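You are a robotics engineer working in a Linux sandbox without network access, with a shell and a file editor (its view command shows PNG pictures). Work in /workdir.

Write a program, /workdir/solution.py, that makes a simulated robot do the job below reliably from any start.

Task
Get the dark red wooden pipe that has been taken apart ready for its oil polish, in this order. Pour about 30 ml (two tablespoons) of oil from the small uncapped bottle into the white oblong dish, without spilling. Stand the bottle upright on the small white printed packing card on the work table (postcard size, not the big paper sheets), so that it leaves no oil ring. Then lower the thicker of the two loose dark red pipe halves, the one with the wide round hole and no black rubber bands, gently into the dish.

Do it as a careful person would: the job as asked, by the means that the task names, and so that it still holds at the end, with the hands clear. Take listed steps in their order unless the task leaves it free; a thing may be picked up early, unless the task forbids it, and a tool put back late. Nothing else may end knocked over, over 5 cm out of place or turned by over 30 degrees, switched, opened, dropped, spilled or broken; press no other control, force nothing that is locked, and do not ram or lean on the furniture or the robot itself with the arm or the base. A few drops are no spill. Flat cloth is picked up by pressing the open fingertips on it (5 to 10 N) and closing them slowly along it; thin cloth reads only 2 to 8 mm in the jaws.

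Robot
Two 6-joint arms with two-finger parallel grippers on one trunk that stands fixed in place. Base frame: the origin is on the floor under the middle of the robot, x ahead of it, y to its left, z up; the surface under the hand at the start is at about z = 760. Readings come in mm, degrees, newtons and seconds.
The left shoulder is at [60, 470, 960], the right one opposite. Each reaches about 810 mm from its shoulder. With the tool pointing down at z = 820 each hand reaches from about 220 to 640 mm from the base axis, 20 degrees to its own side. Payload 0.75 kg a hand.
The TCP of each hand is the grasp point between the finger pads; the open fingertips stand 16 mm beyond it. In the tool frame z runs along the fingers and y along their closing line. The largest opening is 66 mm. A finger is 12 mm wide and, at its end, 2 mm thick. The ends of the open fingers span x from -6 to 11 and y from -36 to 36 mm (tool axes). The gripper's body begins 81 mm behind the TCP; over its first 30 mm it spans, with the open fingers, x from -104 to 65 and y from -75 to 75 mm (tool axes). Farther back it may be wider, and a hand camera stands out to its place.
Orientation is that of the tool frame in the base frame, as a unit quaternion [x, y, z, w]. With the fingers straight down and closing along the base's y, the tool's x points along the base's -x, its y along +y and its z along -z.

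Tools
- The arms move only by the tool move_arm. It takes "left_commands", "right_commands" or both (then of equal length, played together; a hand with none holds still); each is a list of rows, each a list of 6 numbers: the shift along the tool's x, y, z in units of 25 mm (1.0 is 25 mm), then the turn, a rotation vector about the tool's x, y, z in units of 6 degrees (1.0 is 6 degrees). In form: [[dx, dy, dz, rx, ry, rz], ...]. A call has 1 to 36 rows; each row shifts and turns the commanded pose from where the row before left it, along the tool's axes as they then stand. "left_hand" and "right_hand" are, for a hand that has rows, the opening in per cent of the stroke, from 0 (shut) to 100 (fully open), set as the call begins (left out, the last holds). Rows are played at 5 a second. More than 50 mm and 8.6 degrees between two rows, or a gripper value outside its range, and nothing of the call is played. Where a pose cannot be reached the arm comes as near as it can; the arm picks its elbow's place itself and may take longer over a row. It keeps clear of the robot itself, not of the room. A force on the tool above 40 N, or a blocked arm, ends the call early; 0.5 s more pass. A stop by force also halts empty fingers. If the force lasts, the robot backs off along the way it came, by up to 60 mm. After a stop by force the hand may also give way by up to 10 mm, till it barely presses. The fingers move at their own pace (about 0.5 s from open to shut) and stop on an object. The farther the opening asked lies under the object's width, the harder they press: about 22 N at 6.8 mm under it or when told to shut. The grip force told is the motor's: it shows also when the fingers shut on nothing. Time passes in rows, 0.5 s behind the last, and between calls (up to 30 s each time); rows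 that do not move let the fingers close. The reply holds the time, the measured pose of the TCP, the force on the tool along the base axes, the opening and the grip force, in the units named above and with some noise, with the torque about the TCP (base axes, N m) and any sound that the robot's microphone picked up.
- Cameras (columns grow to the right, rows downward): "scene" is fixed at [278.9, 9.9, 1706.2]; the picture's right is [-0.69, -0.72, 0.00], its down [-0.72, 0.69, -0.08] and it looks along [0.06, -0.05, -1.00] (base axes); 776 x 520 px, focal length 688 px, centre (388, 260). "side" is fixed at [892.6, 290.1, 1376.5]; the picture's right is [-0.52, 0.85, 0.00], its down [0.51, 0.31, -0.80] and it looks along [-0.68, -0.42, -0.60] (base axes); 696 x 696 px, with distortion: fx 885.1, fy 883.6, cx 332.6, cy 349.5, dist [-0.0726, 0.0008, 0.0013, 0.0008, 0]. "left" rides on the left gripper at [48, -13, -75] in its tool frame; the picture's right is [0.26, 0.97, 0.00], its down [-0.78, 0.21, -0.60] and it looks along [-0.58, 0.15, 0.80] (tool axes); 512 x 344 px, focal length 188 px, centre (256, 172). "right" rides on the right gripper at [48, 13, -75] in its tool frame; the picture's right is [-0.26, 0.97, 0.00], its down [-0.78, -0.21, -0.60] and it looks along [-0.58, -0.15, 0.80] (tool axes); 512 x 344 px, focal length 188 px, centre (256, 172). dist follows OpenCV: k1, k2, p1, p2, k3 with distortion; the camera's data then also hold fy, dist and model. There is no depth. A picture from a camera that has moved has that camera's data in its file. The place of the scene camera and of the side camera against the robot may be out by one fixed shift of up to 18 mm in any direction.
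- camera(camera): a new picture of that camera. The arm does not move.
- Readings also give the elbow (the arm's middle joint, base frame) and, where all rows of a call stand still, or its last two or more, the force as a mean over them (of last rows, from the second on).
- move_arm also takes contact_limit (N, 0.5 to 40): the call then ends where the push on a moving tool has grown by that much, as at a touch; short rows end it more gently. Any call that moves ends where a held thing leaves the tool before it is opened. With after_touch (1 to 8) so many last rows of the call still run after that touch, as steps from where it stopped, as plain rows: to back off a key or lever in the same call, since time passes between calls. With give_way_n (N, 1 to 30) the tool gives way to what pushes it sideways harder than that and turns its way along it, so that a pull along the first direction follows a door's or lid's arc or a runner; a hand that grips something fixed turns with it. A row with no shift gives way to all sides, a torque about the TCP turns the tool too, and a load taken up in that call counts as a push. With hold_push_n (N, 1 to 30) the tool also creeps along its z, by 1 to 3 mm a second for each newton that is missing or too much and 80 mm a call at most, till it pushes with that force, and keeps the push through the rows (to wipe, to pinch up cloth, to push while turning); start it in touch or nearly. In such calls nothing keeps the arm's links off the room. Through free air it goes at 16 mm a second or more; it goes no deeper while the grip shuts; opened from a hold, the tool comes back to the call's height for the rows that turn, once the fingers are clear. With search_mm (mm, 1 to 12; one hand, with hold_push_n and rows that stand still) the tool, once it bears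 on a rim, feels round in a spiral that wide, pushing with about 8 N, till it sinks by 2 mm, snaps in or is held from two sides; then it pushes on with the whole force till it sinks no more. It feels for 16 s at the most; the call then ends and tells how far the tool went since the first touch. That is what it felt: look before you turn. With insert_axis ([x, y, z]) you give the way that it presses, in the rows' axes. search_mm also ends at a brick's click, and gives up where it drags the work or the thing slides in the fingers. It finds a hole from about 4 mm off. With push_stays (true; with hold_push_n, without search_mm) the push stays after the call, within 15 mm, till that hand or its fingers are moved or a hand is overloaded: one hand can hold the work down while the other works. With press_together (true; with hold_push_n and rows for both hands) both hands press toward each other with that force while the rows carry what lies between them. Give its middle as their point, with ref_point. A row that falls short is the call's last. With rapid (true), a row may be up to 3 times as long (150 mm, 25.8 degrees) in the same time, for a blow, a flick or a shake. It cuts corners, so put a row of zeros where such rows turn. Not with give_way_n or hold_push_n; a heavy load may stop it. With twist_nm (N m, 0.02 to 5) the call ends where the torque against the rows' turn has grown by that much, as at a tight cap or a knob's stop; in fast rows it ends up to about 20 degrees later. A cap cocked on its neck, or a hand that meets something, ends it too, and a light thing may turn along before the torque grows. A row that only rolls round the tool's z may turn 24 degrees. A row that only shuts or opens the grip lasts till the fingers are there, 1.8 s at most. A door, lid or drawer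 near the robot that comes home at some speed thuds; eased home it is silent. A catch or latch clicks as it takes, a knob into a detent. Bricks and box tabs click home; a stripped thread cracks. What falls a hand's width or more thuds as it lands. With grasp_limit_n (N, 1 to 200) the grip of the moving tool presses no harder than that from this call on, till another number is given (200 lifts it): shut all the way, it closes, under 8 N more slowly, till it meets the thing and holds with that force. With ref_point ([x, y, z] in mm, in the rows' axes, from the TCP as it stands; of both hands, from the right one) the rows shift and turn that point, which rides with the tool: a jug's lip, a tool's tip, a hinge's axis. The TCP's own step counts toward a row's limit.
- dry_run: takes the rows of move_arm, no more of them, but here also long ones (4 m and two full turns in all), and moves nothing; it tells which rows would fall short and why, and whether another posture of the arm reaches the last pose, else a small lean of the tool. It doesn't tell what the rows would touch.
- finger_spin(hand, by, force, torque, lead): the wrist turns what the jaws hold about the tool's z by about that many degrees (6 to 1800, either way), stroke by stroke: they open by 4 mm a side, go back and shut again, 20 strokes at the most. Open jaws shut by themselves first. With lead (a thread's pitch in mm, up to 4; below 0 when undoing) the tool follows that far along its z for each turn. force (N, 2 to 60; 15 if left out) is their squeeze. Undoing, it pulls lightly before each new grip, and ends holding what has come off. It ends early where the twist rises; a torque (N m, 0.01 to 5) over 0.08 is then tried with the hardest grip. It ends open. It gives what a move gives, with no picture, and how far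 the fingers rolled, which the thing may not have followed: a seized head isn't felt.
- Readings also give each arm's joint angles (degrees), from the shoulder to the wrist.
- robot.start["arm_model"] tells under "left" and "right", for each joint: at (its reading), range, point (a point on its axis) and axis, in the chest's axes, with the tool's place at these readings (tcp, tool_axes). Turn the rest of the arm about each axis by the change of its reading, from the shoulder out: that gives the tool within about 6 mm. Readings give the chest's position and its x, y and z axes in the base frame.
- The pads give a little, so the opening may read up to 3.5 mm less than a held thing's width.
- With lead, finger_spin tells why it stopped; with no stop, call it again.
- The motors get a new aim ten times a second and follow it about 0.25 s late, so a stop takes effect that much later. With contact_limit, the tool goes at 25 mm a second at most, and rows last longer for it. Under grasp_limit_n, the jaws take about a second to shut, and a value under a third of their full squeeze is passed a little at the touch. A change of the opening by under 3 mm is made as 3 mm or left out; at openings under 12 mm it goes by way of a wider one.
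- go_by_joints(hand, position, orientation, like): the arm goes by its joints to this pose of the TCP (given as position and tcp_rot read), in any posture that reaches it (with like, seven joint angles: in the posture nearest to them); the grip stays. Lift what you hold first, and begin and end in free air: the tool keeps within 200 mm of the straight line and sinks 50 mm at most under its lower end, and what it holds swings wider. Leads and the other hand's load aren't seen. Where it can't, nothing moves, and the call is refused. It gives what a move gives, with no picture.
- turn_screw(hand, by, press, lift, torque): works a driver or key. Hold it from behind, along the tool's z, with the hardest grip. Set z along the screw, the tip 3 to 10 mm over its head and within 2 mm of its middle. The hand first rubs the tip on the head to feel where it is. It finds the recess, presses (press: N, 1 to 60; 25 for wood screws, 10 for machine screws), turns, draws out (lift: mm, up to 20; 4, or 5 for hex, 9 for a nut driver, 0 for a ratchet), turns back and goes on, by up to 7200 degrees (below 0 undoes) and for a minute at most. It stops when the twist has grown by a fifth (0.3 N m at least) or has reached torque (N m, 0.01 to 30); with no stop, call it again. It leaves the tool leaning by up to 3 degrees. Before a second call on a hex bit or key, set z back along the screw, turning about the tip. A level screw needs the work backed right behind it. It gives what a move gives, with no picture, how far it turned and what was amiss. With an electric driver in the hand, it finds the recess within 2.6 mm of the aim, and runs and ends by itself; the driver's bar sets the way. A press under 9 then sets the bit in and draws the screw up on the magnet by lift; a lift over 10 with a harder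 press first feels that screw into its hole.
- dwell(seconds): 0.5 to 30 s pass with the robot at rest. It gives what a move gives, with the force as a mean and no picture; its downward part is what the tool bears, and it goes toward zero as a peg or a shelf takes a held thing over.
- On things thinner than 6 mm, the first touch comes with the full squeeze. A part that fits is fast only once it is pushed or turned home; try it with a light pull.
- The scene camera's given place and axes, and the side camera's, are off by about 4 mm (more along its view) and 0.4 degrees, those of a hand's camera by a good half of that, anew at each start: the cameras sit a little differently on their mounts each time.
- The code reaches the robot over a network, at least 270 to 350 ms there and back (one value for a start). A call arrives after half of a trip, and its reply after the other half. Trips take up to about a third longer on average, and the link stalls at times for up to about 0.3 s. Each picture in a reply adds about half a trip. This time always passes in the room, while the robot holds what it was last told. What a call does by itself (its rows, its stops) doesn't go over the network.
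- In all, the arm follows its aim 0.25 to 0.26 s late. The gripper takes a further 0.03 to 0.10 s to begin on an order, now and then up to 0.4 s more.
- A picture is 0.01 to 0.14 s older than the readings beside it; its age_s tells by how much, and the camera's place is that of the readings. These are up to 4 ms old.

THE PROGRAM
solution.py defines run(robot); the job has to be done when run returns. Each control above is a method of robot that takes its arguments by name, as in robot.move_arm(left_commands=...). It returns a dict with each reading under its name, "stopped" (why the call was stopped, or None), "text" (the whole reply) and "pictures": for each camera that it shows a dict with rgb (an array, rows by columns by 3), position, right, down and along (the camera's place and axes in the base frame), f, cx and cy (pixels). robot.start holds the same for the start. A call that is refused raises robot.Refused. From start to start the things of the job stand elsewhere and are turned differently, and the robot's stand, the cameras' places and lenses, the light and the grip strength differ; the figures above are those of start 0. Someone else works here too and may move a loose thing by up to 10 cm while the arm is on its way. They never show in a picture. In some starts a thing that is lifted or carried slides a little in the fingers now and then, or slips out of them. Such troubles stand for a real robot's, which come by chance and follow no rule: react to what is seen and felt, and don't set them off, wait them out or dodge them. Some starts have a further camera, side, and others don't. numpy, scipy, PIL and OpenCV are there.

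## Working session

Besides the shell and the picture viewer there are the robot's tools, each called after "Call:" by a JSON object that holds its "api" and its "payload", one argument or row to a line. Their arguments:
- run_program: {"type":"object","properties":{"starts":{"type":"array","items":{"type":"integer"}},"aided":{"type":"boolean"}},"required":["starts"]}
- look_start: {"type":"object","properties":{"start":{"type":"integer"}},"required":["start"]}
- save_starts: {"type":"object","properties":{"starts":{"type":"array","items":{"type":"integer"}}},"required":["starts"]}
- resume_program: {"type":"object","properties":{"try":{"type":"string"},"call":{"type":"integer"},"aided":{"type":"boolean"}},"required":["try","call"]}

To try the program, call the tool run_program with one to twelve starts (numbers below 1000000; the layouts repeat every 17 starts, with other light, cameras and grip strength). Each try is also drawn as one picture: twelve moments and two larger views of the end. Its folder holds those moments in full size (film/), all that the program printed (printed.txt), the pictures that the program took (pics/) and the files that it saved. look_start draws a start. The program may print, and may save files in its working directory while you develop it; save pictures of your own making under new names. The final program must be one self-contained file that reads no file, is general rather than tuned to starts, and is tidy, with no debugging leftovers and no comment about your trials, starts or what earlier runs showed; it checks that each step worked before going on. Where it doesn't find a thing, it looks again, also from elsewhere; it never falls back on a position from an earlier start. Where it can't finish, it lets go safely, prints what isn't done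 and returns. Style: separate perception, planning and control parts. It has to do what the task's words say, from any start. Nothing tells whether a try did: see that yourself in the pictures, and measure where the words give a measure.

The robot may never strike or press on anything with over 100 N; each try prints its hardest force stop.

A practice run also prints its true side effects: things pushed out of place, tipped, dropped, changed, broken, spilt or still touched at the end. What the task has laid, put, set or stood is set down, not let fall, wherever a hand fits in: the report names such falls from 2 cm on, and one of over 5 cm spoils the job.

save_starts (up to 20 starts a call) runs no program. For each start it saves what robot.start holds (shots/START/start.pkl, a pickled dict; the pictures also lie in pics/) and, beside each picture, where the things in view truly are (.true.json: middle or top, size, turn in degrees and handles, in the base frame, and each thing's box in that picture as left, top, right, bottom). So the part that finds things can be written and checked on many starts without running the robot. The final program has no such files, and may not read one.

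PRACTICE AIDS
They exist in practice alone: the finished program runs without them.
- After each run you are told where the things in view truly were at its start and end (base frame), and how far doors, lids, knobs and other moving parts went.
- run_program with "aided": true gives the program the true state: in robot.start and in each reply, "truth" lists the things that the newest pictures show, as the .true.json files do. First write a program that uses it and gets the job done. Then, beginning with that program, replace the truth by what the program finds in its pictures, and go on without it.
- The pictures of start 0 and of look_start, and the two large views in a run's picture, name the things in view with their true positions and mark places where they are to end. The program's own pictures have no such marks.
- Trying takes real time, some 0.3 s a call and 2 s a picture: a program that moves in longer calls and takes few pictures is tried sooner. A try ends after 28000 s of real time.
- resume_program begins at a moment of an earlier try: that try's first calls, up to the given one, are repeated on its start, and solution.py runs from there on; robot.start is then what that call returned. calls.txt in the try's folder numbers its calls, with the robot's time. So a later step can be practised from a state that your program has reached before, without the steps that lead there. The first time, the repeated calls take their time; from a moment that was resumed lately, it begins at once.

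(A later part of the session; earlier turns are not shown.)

```bash
cd /workdir; cat src/b_perception.py | sed -n 1,330p
```

```text
# ======================================================================================
# Perception
# ======================================================================================

# An edge is seen in a colour channel, as a step down towards its outer side or as a line of some
# width; "full" is the contrast that counts as certain, "slack" how far the edge may lie from its
# place in the shape. Each part of a shape is checked by itself.
Look = namedtuple("Look", "channel sign width full slack")
Edge = namedtuple("Edge", "points along outward look part")

RIM_LINE = Look("light", 1, 2.4, 0.03, 0.9)
CARD_STEP = Look("light", 1, 0, 0.02, 0.7)
WOOD_STEP = Look("green", -1, 0, 0.25, 0.7)
RING_LINE = Look("red", -1, RING_THICKNESS, 0.25, 0.7)
RING_STEP = Look("red", -1, 0, 0.35, 0.7)
OIL_STEP = Look("yellowness", 1, 0, 0.25, 1.0)
WALL_STEP = Look("blue", -1, 0, 0.3, 1.4)


def straight_edge(a, b, outward, look, part, spacing):
    count = max(2, int(np.linalg.norm(b - a) / spacing))
    points = a + np.outer((np.arange(count) + 0.5) / count, b - a)
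    return Edge(points, np.tile(unit(b - a), (count, 1)), np.tile(unit(outward), (count, 1)), look, part)


def round_edge(centre, radius, angles, look, part):
    outward = np.column_stack([np.cos(angles), np.sin(angles), 0 * angles])
    return Edge(centre + radius * outward, np.cross(UP, outward), outward, look, part)


def rectangle_edges(eye, half, corner, z, look):
    """The sides of a flat thing, unless the eye looks at it too flatly."""
    edges = []
    for k in range(4 if unit(eye)[2] > 0.35 else 0):
        out, run = half[k % 2], half[1 - k % 2] - corner
        side = Pose(UP * z, yawed(k * np.pi / 2))
        edges.append(straight_edge(*side.apply([[out, -run, 0], [out, run, 0]]), side.R[:, 0], look, k, 5))
    return edges


def dish_edges(eye):
    edges = rectangle_edges(eye, DISH_RIM_HALF, 13, DISH_RIM_Z, RIM_LINE)
    for edge in edges:
        bulge = 1.2 * (1 - np.linspace(-1, 1, len(edge.points)) ** 2)
        edge.points[:] += bulge[:, None] * edge.outward
    return edges


def card_edges(eye):
    return rectangle_edges(eye, CARD_HALF, 1, CARD_Z, CARD_STEP)


def bowl_top(x):
    return (BOWL_TALL + BOWL_LOW) / 2 - (BOWL_TALL - BOWL_LOW) * x / (2 * BOWL_HALF[0])


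BOWL_CORNERS = np.array([[sx * BOWL_HALF[0], sy * BOWL_HALF[1], top * bowl_top(sx * BOWL_HALF[0])]
                         for sx in (-1, 1) for sy in (-1, 1) for top in (0, 1)])
BOWL_FACES = [(0, 1, 3, 2), (4, 6, 7, 5), (0, 4, 5, 1), (2, 3, 7, 6), (0, 2, 6, 4), (1, 5, 7, 3)]
BOWL_NORMALS = [unit(np.cross(BOWL_CORNERS[b] - BOWL_CORNERS[a], BOWL_CORNERS[c] - BOWL_CORNERS[b]))
                for a, b, c, _ in BOWL_FACES]


def bowl_edges(eye):
    """The wedge's outline as seen from the eye, and the rim of its hole."""
    facing = [normal @ unit(eye - BOWL_CORNERS[face[0]]) for face, normal in zip(BOWL_FACES, BOWL_NORMALS)]
    edges = []
    for i, j in itertools.combinations(range(6), 2):
        ends = sorted(set(BOWL_FACES[i]) & set(BOWL_FACES[j]))
        if len(ends) == 2 and facing[i] * facing[j] < 0:
            edges.append(straight_edge(*BOWL_CORNERS[ends], BOWL_NORMALS[i] + BOWL_NORMALS[j], WOOD_STEP, "outline", 3))
    if facing[-1] > 0.4:
        hole = round_edge([HOLE_X, 0, 0], HOLE_RADIUS, np.arange(14) * np.pi / 7, WOOD_STEP, "hole")
        hole.points[:, 2] = bowl_top(hole.points[:, 0])
        edges.append(hole)
    return edges


def ring_edge(eye):
    """The black ring on the bottle's neck: a line from afar, its outline from near by or edge on."""
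    ring = round_edge(UP * RING_Z, RING_RADIUS, np.arange(28) * np.pi / 14, RING_LINE, "ring")
    offset = eye - UP * RING_Z
    if np.linalg.norm(offset) > 220 and abs(unit(offset)[2]) > 0.27:
        return ring
    sight = unit(eye - ring.points)
    outward = np.copysign(1, offset[2]) * unit(np.cross(ring.along, sight))
    return Edge(ring.points + RING_THICKNESS / 2 * outward, np.cross(sight, outward), outward, RING_STEP, "ring")


def bottle_edges(eye):
    """The ring and, from the side, the wall and the oil's foot."""
    edges, distance = [ring_edge(eye)], np.hypot(*eye[:2])
    if distance > max(1.5 * BOTTLE_RADIUS, 0.8 * eye[2]):
        half = np.arccos(WALL_RADIUS / distance)
        foot = round_edge(UP * OIL_BOTTOM_Z, OIL_RADIUS, bearing(eye) + np.linspace(-0.8, 0.8, 12) * half, OIL_STEP, "foot")
        edges.append(foot._replace(outward=unit(foot.outward - UP)))
        for angle in (bearing(eye) - half, bearing(eye) + half):
            out = yawed(angle)[:, 0]
            edges.append(straight_edge(WALL_RADIUS * out + 6 * UP, WALL_RADIUS * out + 58 * UP, out, WALL_STEP, "wall", 4))
    return edges


BOTTLE_CORNERS = np.vstack([round_edge(UP * z, radius, np.arange(12) * np.pi / 6, None, None).points for radius, z in (
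    (BOTTLE_RADIUS, 0), (BOTTLE_RADIUS, SHOULDER_Z / 2), (BOTTLE_RADIUS, SHOULDER_Z), (RING_RADIUS, BOTTLE_HEIGHT))])
DISH_BLOCK = block((-DISH_HALF[0], DISH_HALF[0]), (-DISH_HALF[1], DISH_HALF[1]), (0, DISH_CONTENTS_Z))
SHAPES = {"bottle": bottle_edges, "bowl": bowl_edges, "dish": dish_edges, "card": card_edges}
HULLS = {"bowl": BOWL_CORNERS, "bottle": BOTTLE_CORNERS}
TELLING = {"bowl": "outline", "bottle": "ring"}     # the part that shows how a held thing lies in the hand
CONVINCING = {"bottle": 0.4, "bowl": 0.5, "dish": 0.72, "card": 0.88}     # share of a newly found thing's edges
FLAT = ("dish", "card")    # their far edges fade when seen at a slant


class Picture:
    """One picture with its lens, the camera's place as told, and its white-balanced colour channels."""

    def __init__(self, camera, data):
        self.camera = camera
        self.told = Pose(np.array(data["position"], float), Rotation.from_matrix(
            np.column_stack([data["right"], data["down"], data["along"]])).as_matrix())
        self.focal = np.array([data["f"], data.get("fy", data["f"])], float)
        self.centre = np.array([data["cx"], data["cy"]], float) - 0.5
        self.distortion = data.get("dist")
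        rgb = data["rgb"].astype(np.float32)
        grey = rgb.mean(2)
        pale = grey >= np.percentile(grey, 60)
        cast = np.median((rgb[pale] + 1) / (grey[pale, None] + 1), axis=0)
        red, green, blue = np.moveaxis(np.log(rgb / cast + 12), 2, 0)
        self.shape = grey.shape
        self.channels = {"light": np.log(grey + 12), "red": red, "green": green, "blue": blue,
                         "redness": red - green, "yellowness": (red + green) / 2 - blue, "peak": rgb.max(2)}

    def project(self, eye, points):
        local = (np.asarray(points, float) - eye.p) @ eye.R
        x, y = np.moveaxis(local[..., :2] / np.maximum(local[..., 2:], 1e-2), -1, 0)
        if self.distortion is not None:
            k1, k2, p1, p2, k3 = self.distortion
            rr = np.minimum(x * x + y * y, 3.0)
            gain = 1 + rr * (k1 + rr * (k2 + rr * k3))
            x, y = (x * gain + 2 * p1 * x * y + p2 * (rr + 2 * x * x),
                    y * gain + p1 * (rr + 2 * y * y) + 2 * p2 * x * y)
        return np.stack([x, y], -1) * self.focal + self.centre

    def sample(self, image, pixels):
        """The values of a channel (or any image of this size) at the pixels; NaN outside."""
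        image = self.channels[image] if isinstance(image, str) else image
        grid = np.clip(pixels, -1e4, 1e4).reshape(len(pixels), -1, 2).astype(np.float32)
        values = cv2.remap(image, grid, None, cv2.INTER_LINEAR, borderMode=cv2.BORDER_CONSTANT, borderValue=np.nan)
        return values.reshape(pixels.shape[:-1])

    def shadow(self, eye, bodies):
        """The mask of the pixels that these convex bodies cover."""
        mask = np.zeros(self.shape, np.uint8)
        for corners in bodies:
            ahead = corners[(corners - eye.p) @ eye.R[:, 2] > 3]
            if len(ahead) > 2:
                hull = cv2.convexHull(np.clip(self.project(eye, ahead), -5000, 5000).astype(np.int32))
                cv2.fillConvexPoly(mask, hull, 1)
        return cv2.dilate(mask, np.ones((7, 7), np.uint8)).astype(np.float32)

    def edge_peaks(self, eye, edge, reach):
        """Looks across an edge: each point's normal and slack in pixels, and the peaks' strengths and places."""
        pixels = self.project(eye, edge.points)
        along = unit(self.project(eye, edge.points + edge.along) - pixels)
        normals = along[:, ::-1] * [1, -1]
        across = ((self.project(eye, edge.points + edge.outward) - pixels) * normals).sum(1)
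        normals = normals * np.where(across < 0, -1, 1)[:, None]
        scale = self.focal[0] / np.maximum((edge.points - eye.p) @ eye.R[:, 2], 20)
        offsets = np.arange(-2 * reach - 20, 2 * reach + 21) / 2
        grid = (pixels[:, None, None] + offsets[:, None, None] * normals[:, None, None]
                + np.array([-1.0, 0.0, 1.0])[:, None] * along[:, None, None])
        profile = edge.look.sign * self.sample(edge.look.channel, grid).mean(2)
        if edge.look.width:
            smooth = ndimage.gaussian_filter1d(profile, 1.2, axis=1, truncate=2.5)
            width = edge.look.width * (scale if edge.look is RING_LINE else np.abs(across))
            gap = np.clip(np.round(2 * width), 3, 16).astype(int)[:, None]
            index = np.arange(len(offsets))
            rises = [smooth - np.take_along_axis(smooth, np.clip(index + way * gap, 0, index[-1]), 1) for way in (-1, 1)]
            least = np.minimum(*rises)
            response = 0.7 * least + 0.15 * (rises[0] + rises[1]) * (least > 0)
        else:
            response = -4 * ndimage.gaussian_filter1d(profile, 1.8, axis=1, order=1, truncate=3)
        response = np.nan_to_num(response)
        before, here, after = response[:, 19:-21], response[:, 20:-20], response[:, 21:-19]
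        strength = np.clip(1.2 * here / edge.look.full - 0.2, 0, 1) * (here >= before) * (here > after)
        fine = np.clip(0.5 * (before - after) / np.minimum(before - 2 * here + after, -1e-9), -1, 1)
        return normals, np.maximum(1, edge.look.slack * scale), strength, offsets[20:-20] + fine / 2


# Finding a thing anywhere on the table. Each finder gives candidates (score, x, y, yaw), the best first.

Sighting = namedtuple("Sighting", "score x y yaw")
PLAN_STEP, PLAN_MIDDLE, PLAN_REACH = 2.0, np.array([450.0, 0.0, 0.0]), 440
PLAN_TICKS = np.arange(-PLAN_REACH, PLAN_REACH + 1, PLAN_STEP)
PLAN = np.stack(np.broadcast_arrays(PLAN_TICKS[None], PLAN_TICKS[:, None], 0.0), -1)
WORK_AREA = (np.abs(PLAN[..., 0]) < 230) & (np.abs(PLAN[..., 1]) < 370)


def plan_view(picture, eye, channel, z):
    """The table from above, as far as it lies at this height."""
    return picture.sample(channel, picture.project(eye, PLAN + PLAN_MIDDLE + UP * z))


def moved(image, x, y):
    """The image whose value at each place is the given one's at an offset in mm from there."""
    return np.roll(image, (-round(y / PLAN_STEP), -round(x / PLAN_STEP)), (0, 1))


def strip_mean(image, length, width, full):
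    values = np.clip(np.nan_to_num(image) / full, -1, 1)
    return cv2.blur(values, (round(length / PLAN_STEP) | 1, round(width / PLAN_STEP) | 1))


def dish_score(light):
    """How well a bright rim shows on all sides of each place."""
    def ridge(dx, dy, leeway):
        a, b = (np.nan_to_num(light - moved(light, way * dx, way * dy)) for way in (-1, 1))
        height = np.clip(np.minimum(a, b) + 0.15 * (a + b), 0, 0.06) * (np.minimum(a, b) > 0)
        return cv2.dilate(cv2.blur(height, (1 + 2 * dy, 1 + 2 * dx)), np.ones(leeway))

    ends, sides = strip_mean(ridge(4, 0, (1, 5)), 1, 64, 0.04), strip_mean(ridge(0, 4, (3, 1)), 80, 1, 0.04)
    x, y = DISH_RIM_HALF
    return sum(moved(ends, a * x, 0) + moved(sides, 48, a * (y + 1)) + moved(sides, -48, a * (y + 1)) for a in (-1, 1)) / 6


def card_score(light):
    """How well four edges of a paler card show round each place, with a line of print along one of them."""
    x, y = CARD_HALF
    ends = strip_mean(moved(light, -2, 0) - moved(light, 2, 0), 1, 68, CARD_STEP.full)
    sides = strip_mean(moved(light, 0, -2) - moved(light, 0, 2), 116, 1, CARD_STEP.full)
    edges = [a * moved(ends, a * x, 0) for a in (-1, 1)] + [a * moved(sides, 0, a * y) for a in (-1, 1)]
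    ink = strip_mean(np.maximum(np.minimum(moved(light, 0, 8), moved(light, 0, -8)) - light, 0), 24, 5, 0.15)
    line = np.minimum(ink, np.minimum(moved(ink, 24, 0), moved(ink, -24, 0)))
    first, second = moved(line, 0, 27), moved(line, 0, -27)
    clutter = strip_mean(np.abs(moved(light, 4, 4) - moved(light, -4, -4)), 90, 24, 0.4)
    return (np.mean(edges, 0) + np.min(edges, 0) + 2 * np.abs(first - second)) / 4 - clutter


def find_rectangle(picture, eye, z, others, score, least):
    light = np.where(picture.shadow(eye, others) > 0, np.nan, picture.channels["light"])
    light = cv2.GaussianBlur(plan_view(picture, eye, light, z), (3, 3), 0.5)
    middle, found = (len(light) - 1) / 2, []
    for degrees in np.arange(0, 180, 2.5):
        warp = cv2.getRotationMatrix2D((middle, middle), degrees, 1)
        scores = score(cv2.warpAffine(light, warp, light.shape, borderValue=np.nan))
        scores *= cv2.warpAffine(WORK_AREA.astype(np.uint8), warp, light.shape)
        best = np.unravel_index(scores.argmax(), scores.shape)
        found.append(Sighting(scores[best], *(yawed(degrees * DEG) @ PLAN[best] + PLAN_MIDDLE)[:2], degrees * DEG))
    return [sighting for sighting in sorted(found, reverse=True) if sighting.score > least]


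def edge_contrast(picture, eye, edge, spots):
    """For the edge laid at each of the spots, how clearly its points show."""
    def at(offset):
        pixels = picture.project(eye, spots[:, None] + edge.points + offset * edge.outward)
        return edge.look.sign * picture.sample(edge.look.channel, pixels)

    contrast = at(0) - np.maximum(at(-3.5), at(3.5)) if edge.look.width else at(-1.8) - at(1.8)
    return np.clip(np.nan_to_num(contrast) / (1.5 * edge.look.full), 0, 1)


def find_by_edges(picture, eye, table, name, likely, yaws, parts, least):
    """Tries the shape's parts at every place whose colour makes it likely."""
    labels, count = ndimage.label(likely & WORK_AREA)
    found = []
    for label in range(1, count + 1):
        spots, tries = PLAN[labels == label][:30000] + PLAN_MIDDLE + UP * table, []
        for yaw in yaws:
            frame, shown = Pose(spots.mean(0), yawed(yaw)), {part: [] for part in parts}
            for edge in SHAPES[name](frame.inverse().apply(eye.p)):
                if edge.part in parts:
                    turned = edge._replace(points=edge.points @ frame.R.T, outward=edge.outward @ frame.R.T)
                    shown[edge.part].append(edge_contrast(picture, eye, turned, spots))
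            if all(shown.values()):
                scores = np.prod([np.hstack(values).mean(1) for values in shown.values()], 0) ** (1 / len(parts))
                tries.append(Sighting(scores.max(), *spots[scores.argmax(), :2], yaw))
        found += [max(tries)] if tries and max(tries).score > least else []
    return sorted(found, reverse=True)


def find(name, picture, eye, table, others):
    """The sightings of the named thing; the others are convex bodies that are known to be something else."""
    if name == "dish":
        return find_rectangle(picture, eye, table + DISH_RIM_Z, others, dish_score, 0.58)
    if name == "card":
        return find_rectangle(picture, eye, table + CARD_Z, others, card_score, 0.48)
    redness, yellowness = (plan_view(picture, eye, channel, table + 28) for channel in ("redness", "yellowness"))
    if name == "bowl":
        wood = ((redness > 0.2) & (redness > 0.6 * yellowness)).astype(np.float32)
        likely = cv2.blur(wood, (13, 13)) > 0.5
        return find_by_edges(picture, eye, table, name, likely, np.arange(36) * 10 * DEG, ("outline", "hole"), 0.65)
    amber = ((yellowness > 0.45) & (redness < 0.6 * yellowness)).astype(np.float32)
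    return find_by_edges(picture, eye, table, name, cv2.blur(amber, (25, 25)) > 0.03, [0.0], ("ring",), 0.5)


def best_shift(strength, slopes, reach):
    """The whitened change of state that puts the most edge points on peaks, by an annealed random search."""
    random = np.random.default_rng(0)
    left, sizes, right = np.linalg.svd(slopes, full_matrices=False)
    spreads = sizes / np.sqrt(len(slopes))
    keep = spreads > 0.1
    if not keep.any():
        return np.zeros(slopes.shape[1])
    basis, spreads = (left * sizes)[:, keep], spreads[keep]
    tolerance = max(2.0, 0.5 * spreads[0])
    tries = np.vstack([0 * spreads, 1.2 * random.standard_normal((6000, keep.sum()))])
    for _ in range(7):
        steps = np.arange(-int(2 * tolerance), int(2 * tolerance) + 1) / (2 * tolerance)
        reward = ndimage.grey_dilation(strength, structure=-steps[None] ** 2, mode="constant")
        reward = np.pad(reward, ((0, 0), (1, 1))).astype(np.float32)
        index = np.clip(np.rint(2 * (tries @ basis.T + reach)).astype(int) + 1, 0, reward.shape[1] - 1)
        scores = reward[np.arange(len(slopes)), index].sum(1) - 0.5 * (tries ** 2).sum(1)
        best = tries[np.argsort(-scores)[:100]]
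        tolerance = max(1.5, 0.65 * tolerance)
        jitter = random.standard_normal((2500, keep.sum())) * np.minimum(0.5, 0.5 * tolerance / spreads)
        tries = np.vstack([best, np.repeat(best, 25, axis=0) + jitter])
    return best[0] @ right[keep]


def verdict(name, hits):
    """True: the thing is where it is thought to be. False: it is not. None: too little of it is in view."""
    shares = {part: np.mean(values) for part, values in hits.items() if len(values) >= 8}
    if name in FLAT:
        ways = [[shares[part] for part in shares if part % 2 == way] for way in (0, 1)]
        if all(way and max(way) > 0.5 for way in ways):
            return True
        missed = sum(len(hits[part]) for part in shares if shares[part] < 0.3)
        return False if missed >= 22 and any(way and max(way) < 0.3 for way in ways) else None
    if sum(len(hits[part]) for part in shares) < 14:
```

```bash
cd /workdir; cat src/b_perception.py | sed -n 331,660p
```

```text
        return None
    return bool(max(shares.values()) > 0.55)


class World:
    """A Kalman filter over the things' places and the errors of the joints' readings and of the cameras."""

    JOINT_ERRORS = np.array([0.9, 1.4, 2.0, 2.8, 2.8, 2.4]) * DEG
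    JOINT_PLAY = np.array([0.25, 0.15, 0.25, 0.7, 0.35, 0.7]) * DEG
    SLIDE = np.array([6.0, 1.0, 6.0, 2 * DEG, 7 * DEG, 2 * DEG])

    def __init__(self, start, chains):
        self.chains = chains
        spreads = {"table": [2.0], "scene": [10.0] * 3 + [0.4 * DEG] * 3}
        for hand in HANDS:
            spreads[hand] = self.JOINT_ERRORS
            spreads[hand + " play"] = self.JOINT_PLAY
            spreads[hand + " mount"] = [2.0, 2.0, 3.5] + [0.25 * DEG] * 3
        for name in SHAPES:
            spreads[name] = [1.0] * 3
            spreads[name + " in hand"] = [1.0] * 6
        ends = np.cumsum([len(s) for s in spreads.values()])
        self.slot = {key: np.arange(end - len(s), end) for (key, s), end in zip(spreads.items(), ends)}
        self.x = np.zeros(ends[-1])
        self.cov = np.diag(np.concatenate(list(spreads.values())) ** 2)
        self.floors = {}           # of each thing that is known to stand somewhere, its height over the table
        self.held = {}             # of each thing in a hand, that hand and the thing's pose in it when taken
        self.reading = start
        self.mounts = {hand: read_pose(start, hand).inverse() @ Picture(hand, start["pictures"][hand]).told
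                       for hand in HANDS}
        for hand in HANDS:
            slopes = self._slopes(lambda x: self.tool(hand, x).p, self.x, [hand])
            self.cov = np.linalg.inv(np.linalg.inv(self.cov) + slopes.T @ slopes / 7.0 ** 2)

    @property
    def table(self):
        return TABLE_Z + self.x[self.slot["table"]][0]

    def knows(self, name):
        return name in self.floors or name in self.held

    def load(self, hand):
        return next((name for name, (holder, _) in self.held.items() if holder == hand), None)

    def opening(self, hand):
        return self.reading[hand + "_grip_width"]

    def joint_errors(self, hand, x=None):
        x = self.x if x is None else x
        return x[self.slot[hand]] + x[self.slot[hand + " play"]]

    def joints(self, hand):
        return self.chains[hand].read(self.reading) + self.joint_errors(hand)

    def tool(self, hand, x=None, read=None):
        """Where the tool, or a pose that is read as riding on it, truly is."""
        chain = self.chains[hand]
        q = chain.read(self.reading)
        correction = chain.pose(q + self.joint_errors(hand, x)) @ chain.pose(q).inverse()
        return correction @ (read or read_pose(self.reading, hand))

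    def eye(self, picture, x=None):
        """Where the camera truly was."""
        x, camera = self.x if x is None else x, picture.camera
        if camera not in HANDS:
            return picture.told @ small_move(x[self.slot[camera]])
        return self.tool(camera, x, picture.told) @ small_move(x[self.slot[camera + " mount"]])

    def in_hand(self, name, x=None):
        hand, taken = self.held[name]
        slide = (self.x if x is None else x)[self.slot[name + " in hand"]]
        return small_move(slide) @ taken

    def pose(self, name, x=None):
        x = self.x if x is None else x
        if name in self.held:
            return self.tool(self.held[name][0], x) @ self.in_hand(name, x)
        px, py, yaw = x[self.slot[name]]
        return Pose(np.array([px, py, TABLE_Z + x[self.slot["table"]][0] + self.floors[name]]), yawed(yaw))

    def within(self, name, base, half):
        """Whether a thing's middle lies in the rectangle of this half size round the middle of another."""
        return (np.abs(self.pose(base).inverse().apply(self.pose(name).p)[:2]) < half).all()

    def _reset(self, key, values, spreads):
        slot = self.slot[key]
        self.x[slot] = values
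        self.cov[slot, :] = self.cov[:, slot] = 0
        self._loosen(key, spreads)

    def _loosen(self, key, spreads):
        self.cov[self.slot[key], self.slot[key]] += np.square(spreads)

    def stir(self, hand, kept):
        """After a move, only a share of what was known about the joints' play still holds."""
        slot = self.slot[hand + " play"]
        self.x[slot] *= kept
        self.cov[slot, :] *= kept
        self.cov[:, slot] *= kept
        self._loosen(hand + " play", np.sqrt(1 - kept ** 2) * self.JOINT_PLAY)
        self._loosen(hand, 0.02 * self.JOINT_ERRORS)

    def forget(self, name):
        self.held.pop(name, None)
        self.floors.pop(name, None)

    def place(self, name, x, y, yaw, floor, spread):
        self.forget(name)
        self.floors[name] = floor
        self._reset(name, [x, y, yaw], [spread, spread, 6 * DEG])

    def take(self, name, hand):
        taken = self.tool(hand).inverse() @ self.pose(name)
        self.forget(name)
        self.held[name] = (hand, taken)
        self._reset(name + " in hand", 0, [1.5, 2.5, 1.5, DEG, DEG, 2 * DEG])

    def release(self, name, floor):
        pose = self.pose(name)
        self.place(name, *pose.p[:2], bearing(pose.R[:, 0]), floor, 4.0)

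    def _slopes(self, function, x, keys):
        value = function(x)
        slopes = np.zeros((len(value), len(x)))
        for i in np.concatenate([self.slot[key] for key in keys]):
            step = np.zeros(len(x))
            step[i] = 1e-4
            slopes[:, i] = (function(x + step) - value) / 1e-4
        return slopes

    def bodies(self, hand, q):
        """The arm at these joints, with its load, as convex bodies."""
        tool = self.chains[hand].pose(q)
        load = [self.in_hand(name).apply(HULLS[name]) for name in [self.load(hand)] if name]
        return [tool.apply(body) for body in fingers(self.opening(hand)) + PALM + load] + self.chains[hand].limbs(q)

    def screens(self, camera, name, x=None):
        """The convex bodies that may hide the named thing from the camera."""
        bodies = [PLATFORM] if camera not in HANDS else []
        for hand in HANDS:
            own = hand == camera
            tool = self.tool(hand, x)
            bodies += [tool.apply(body) for body in fingers(self.opening(hand)) + ([] if own else PALM)]
            bodies += [] if own else self.chains[hand].limbs(self.joints(hand))
        if name != "bottle":
            bodies += [self.pose(other, x).apply(HULLS[other]) for other in HULLS if other != name and self.knows(other)]
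        return bodies

    def _survey(self, picture, names, x, reach, root):
        """The visible edge points of the things at state x, the peaks near them, and their slopes."""
        eye, found = self.eye(picture, x), []
        for name in names:
            pose, hidden = self.pose(name, x), picture.shadow(eye, self.screens(picture.camera, name, x))
            for edge in SHAPES[name](pose.inverse().apply(eye.p)):
                visible = picture.sample(hidden, picture.project(eye, pose.apply(edge.points))) < 0.5
                if visible.any():
                    found.append((name, edge._replace(points=edge.points[visible], along=edge.along[visible],
                                                      outward=edge.outward[visible])))
        if not found:
            return None

        def pixels_at(state):
            poses, camera = {name: self.pose(name, state) for name in names}, self.eye(picture, state)
            return picture.project(camera, np.vstack([poses[name].apply(edge.points) for name, edge in found])).ravel()

        owners = {"table", picture.camera, *names, *(self.held[name][0] for name in names if name in self.held)}
        keys = [key for key in self.slot if key.split()[0] in owners]
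        slopes = (self._slopes(pixels_at, x, keys) @ root).reshape(-1, 2, len(x))
        if reach is None:
            reach = int(np.clip(3 * np.percentile(np.linalg.norm(slopes, axis=2), 90), 5, 60))
        peaks = []
        for name, edge in found:
            pose = self.pose(name, x)
            peaks.append(picture.edge_peaks(eye, edge._replace(
                points=pose.apply(edge.points), along=edge.along @ pose.R.T, outward=edge.outward @ pose.R.T), reach))
        normals, noise, strength, places = (np.concatenate(column) for column in zip(*peaks))
        parts = [(name, edge.part) for name, edge in found for _ in edge.points]
        return np.einsum("ij,ijk->ik", normals, slopes), noise, strength, places, parts, reach

    def _fit(self, picture, names, search):
        """The state that fits the picture best, its covariance, and for each thing the edge points it explains."""
        root = np.linalg.cholesky(self.cov)
        z, hits = np.zeros(len(self.x)), {name: {} for name in names}
        for reach in ([None, 6, 4, 3] if search else [5, 4, 3]):
            survey = self._survey(picture, names, self.x + root @ z, reach, root)
            if survey is None:
                return self.x, self.cov, hits
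            slopes, noise, strength, places, parts, used = survey
            if reach is None:
                z = best_shift(strength, slopes, used)
                continue
            slopes, places = slopes / noise[:, None], places / noise[:, None]
            rows, change = np.arange(len(slopes)), np.zeros(len(z))
            for _ in range(4):
                misses = places - (slopes @ change)[:, None]
                nearest = (strength / (1 + (misses / (0.3 * reach)) ** 2)).argmax(1)
                miss = misses[rows, nearest]
                weights = strength[rows, nearest] / (1 + (miss / (0.4 * reach)) ** 2) ** 2
                information = slopes.T @ (slopes * weights[:, None]) + np.eye(len(z))
                change += np.linalg.solve(information, slopes.T @ (weights * miss) - z - change)
            z = z + change
        for (name, part), hit in zip(parts, (strength[rows, nearest] > 0.25) & (np.abs(miss) < 1.3)):
            hits[name].setdefault(part, []).append(hit)
        cov = root @ np.linalg.inv(information) @ root.T
        return self.x + root @ z, (cov + cov.T) / 2, hits

    def observe(self, picture, names, learn=True):
        """Takes in a picture of the named things, and gives the verdict on each."""
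        verdicts = {}
        while names:
            x, cov, hits = self._fit(picture, names, True)
            verdicts.update({name: verdict(name, hits[name]) for name in names})
            if all(verdicts[name] is not False for name in names):
                if learn and any(verdicts[name] for name in names):
                    self.x, self.cov = x, cov
                break
            names = [name for name in names if verdicts[name] is not False]
        for name in set(verdicts) & set(FLAT):
            if unit(self.eye(picture).p - self.pose(name).p)[2] < 0.65:
                verdicts[name] = verdicts[name] or None
        return verdicts

    def follow(self, picture, name):
        """Looks for a held thing where it was in the hand, then where it may have slid to."""
        key, x, cov, fits = name + " in hand", self.x, self.cov, []
        down = -self.in_hand(name).R[:, 2]
        for looseness, drop in ((0, 0), (1, 0), (1, 14), (1, 28), (2, 7)):
            self.x, self.cov = x.copy(), cov.copy()
            self.x[self.slot[key][:3]] += drop * down
            self._loosen(key, looseness * self.SLIDE)
            state, spread, hits = self._fit(picture, [name], True)
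            points = hits[name].get(TELLING[name], [])
            share = sum(points) / max(len(points), 14)
            fits.append((share - 0.1 * looseness, share, state, spread))
            if share > 0.8:
                break
        _, share, state, spread = max(fits, key=lambda fit: fit[0])
        self.x, self.cov = (state, spread) if share > 0.6 else (x, cov)
        return share > 0.6

    def slid(self, name):
        """How far a held thing has moved in the fingers, with its turn counted at a lever of 40 mm."""
        slide = self.x[self.slot[name + " in hand"]]
        return np.linalg.norm(slide[:3]) + 40 * np.linalg.norm(slide[3:])

    def discover(self, picture, name, yaw_near=None):
        """Searches the whole picture for a thing, and places it if its edges fit."""
        others = self.screens(picture.camera, name) + [self.pose("dish").apply(DISH_BLOCK) for _ in {"dish"} & set(self.floors)]
        fits = []
        for sighting in find(name, picture, self.eye(picture), self.table, others)[:3]:
            flip = name == "dish" and yaw_near is not None and np.cos(sighting.yaw - yaw_near) < 0
            self.place(name, sighting.x, sighting.y, sighting.yaw + np.pi * flip, 0.0, 40.0)
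            x, cov, hits = self._fit(picture, [name], name in FLAT)
            share = verdict(name, hits[name]) and np.mean(np.concatenate(list(hits[name].values())))
            if share and share > CONVINCING[name]:
                fits.append((sighting.score + share, x, cov))
        if fits:
            _, self.x, self.cov = max(fits, key=lambda fit: fit[0])
        else:
            self.forget(name)
        return bool(fits)


class DishFloor:
    """The dish's floor as a grid in the dish's frame: what lies on it, and how far the oil has spread."""

    STEP, PAD = 2.0, 30.0
    WET_TINT = 0.07
    TAKEN_SHARE = 0.35     # of the floor that things hide from above, the part that oil can reach

    def __init__(self, world, picture):
        self.world = world
        xs, ys = (np.arange(-half - self.PAD + 1, half + self.PAD, self.STEP) for half in DISH_FLOOR_HALF)
        self.cells = np.stack(np.broadcast_arrays(xs[None], ys[:, None], DISH_FLOOR_Z), -1)
        self.floor = (np.abs(self.cells[..., :2]) < DISH_FLOOR_HALF).all(-1)
        pixels = picture.project(world.eye(picture), world.pose("dish").apply(self.cells))
        light, redness, yellowness = (np.nan_to_num(values - np.nanmedian(values[self.floor]), nan=-1) for values in (
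            picture.sample(channel, pixels) for channel in ("light", "redness", "yellowness")))
        odd = (np.hypot(redness, yellowness) > 0.16) | (light < -0.6)
        self.taken = ndimage.binary_dilation(ndimage.binary_opening(odd, np.ones((3, 3))))
        self.room = ndimage.distance_transform_edt(self.floor & ~self.taken) * self.STEP
        self.dry = {}

    def lookup(self, grid, points):
        index = np.rint((points[..., :2] - self.cells[0, 0, :2]) / self.STEP).astype(int)
        return grid[np.clip(index[..., 1], 0, grid.shape[0] - 1), np.clip(index[..., 0], 0, grid.shape[1] - 1)]

    def in_view(self, picture, eye, screens):
        """The cells of the bare floor that the eye sees past the screens, the rim and the things in the dish."""
        dish = self.world.pose("dish")
        rays = dish.inverse().apply(eye.p) - self.cells
        rays /= rays[..., 2:]
        seen = self.floor & (np.abs(self.cells + (DISH_RIM_Z - DISH_FLOOR_Z) * rays)[..., :2] < DISH_RIM_HALF).all(-1)
        for height in (0, 7, 14, 21):
            seen &= ~self.lookup(self.taken, self.cells + height * rays)
        return seen & (picture.sample(picture.shadow(eye, screens), picture.project(eye, dish.apply(self.cells))) < 0.5)

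    def tints(self, picture):
        """How yellow each cell is; NaN where it is hidden, very dark or in a glare."""
        eye = self.world.eye(picture)
        seen = self.in_view(picture, eye, self.world.screens(picture.camera, "dish"))
        pixels = picture.project(eye, self.world.pose("dish").apply(self.cells))
        light, tint = picture.sample("light", pixels), picture.sample("yellowness", pixels)
        if seen.any():
            seen &= (light > np.percentile(light[seen], 80) - 0.6) & (picture.sample("peak", pixels) < 250)
        return np.where(seen, tint, np.nan)

    def note_dry(self, picture):
        tints = self.tints(picture)
        if np.isfinite(tints).sum() > 200:
            usual = self.dry.get(picture.camera, np.nanmedian(tints))
            self.dry[picture.camera] = usual + cv2.blur(np.nan_to_num(tints - usual), (5, 5))

    def oil(self, pictures, source):
        """The least and the most ml that the pictures allow; where it is hidden, the puddle is taken to be round."""
        votes = np.zeros(self.floor.shape)
        for picture in pictures:
            tints = self.tints(picture) - self.dry.get(picture.camera, np.nan)
            opinion = np.nan_to_num(np.clip((tints - self.WET_TINT) / 0.04, -1, 1))
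            votes += np.isfinite(tints) * cv2.blur(opinion, (3, 3))
        order = np.argsort(np.linalg.norm(self.cells[self.floor][:, :2] - source[:2], axis=1))
        votes, taken = votes[self.floor][order], self.taken[self.floor][order]
        fit = np.cumsum(votes)
        hidden = np.cumsum((votes == 0) * np.where(taken, self.TAKEN_SHARE, 1))
        cells = np.sum(votes > 0) + hidden[np.flatnonzero(fit > fit.max() - 4)[[0, -1]]]
        return cells * self.STEP ** 2 * PUDDLE_DEPTH / 1000
```

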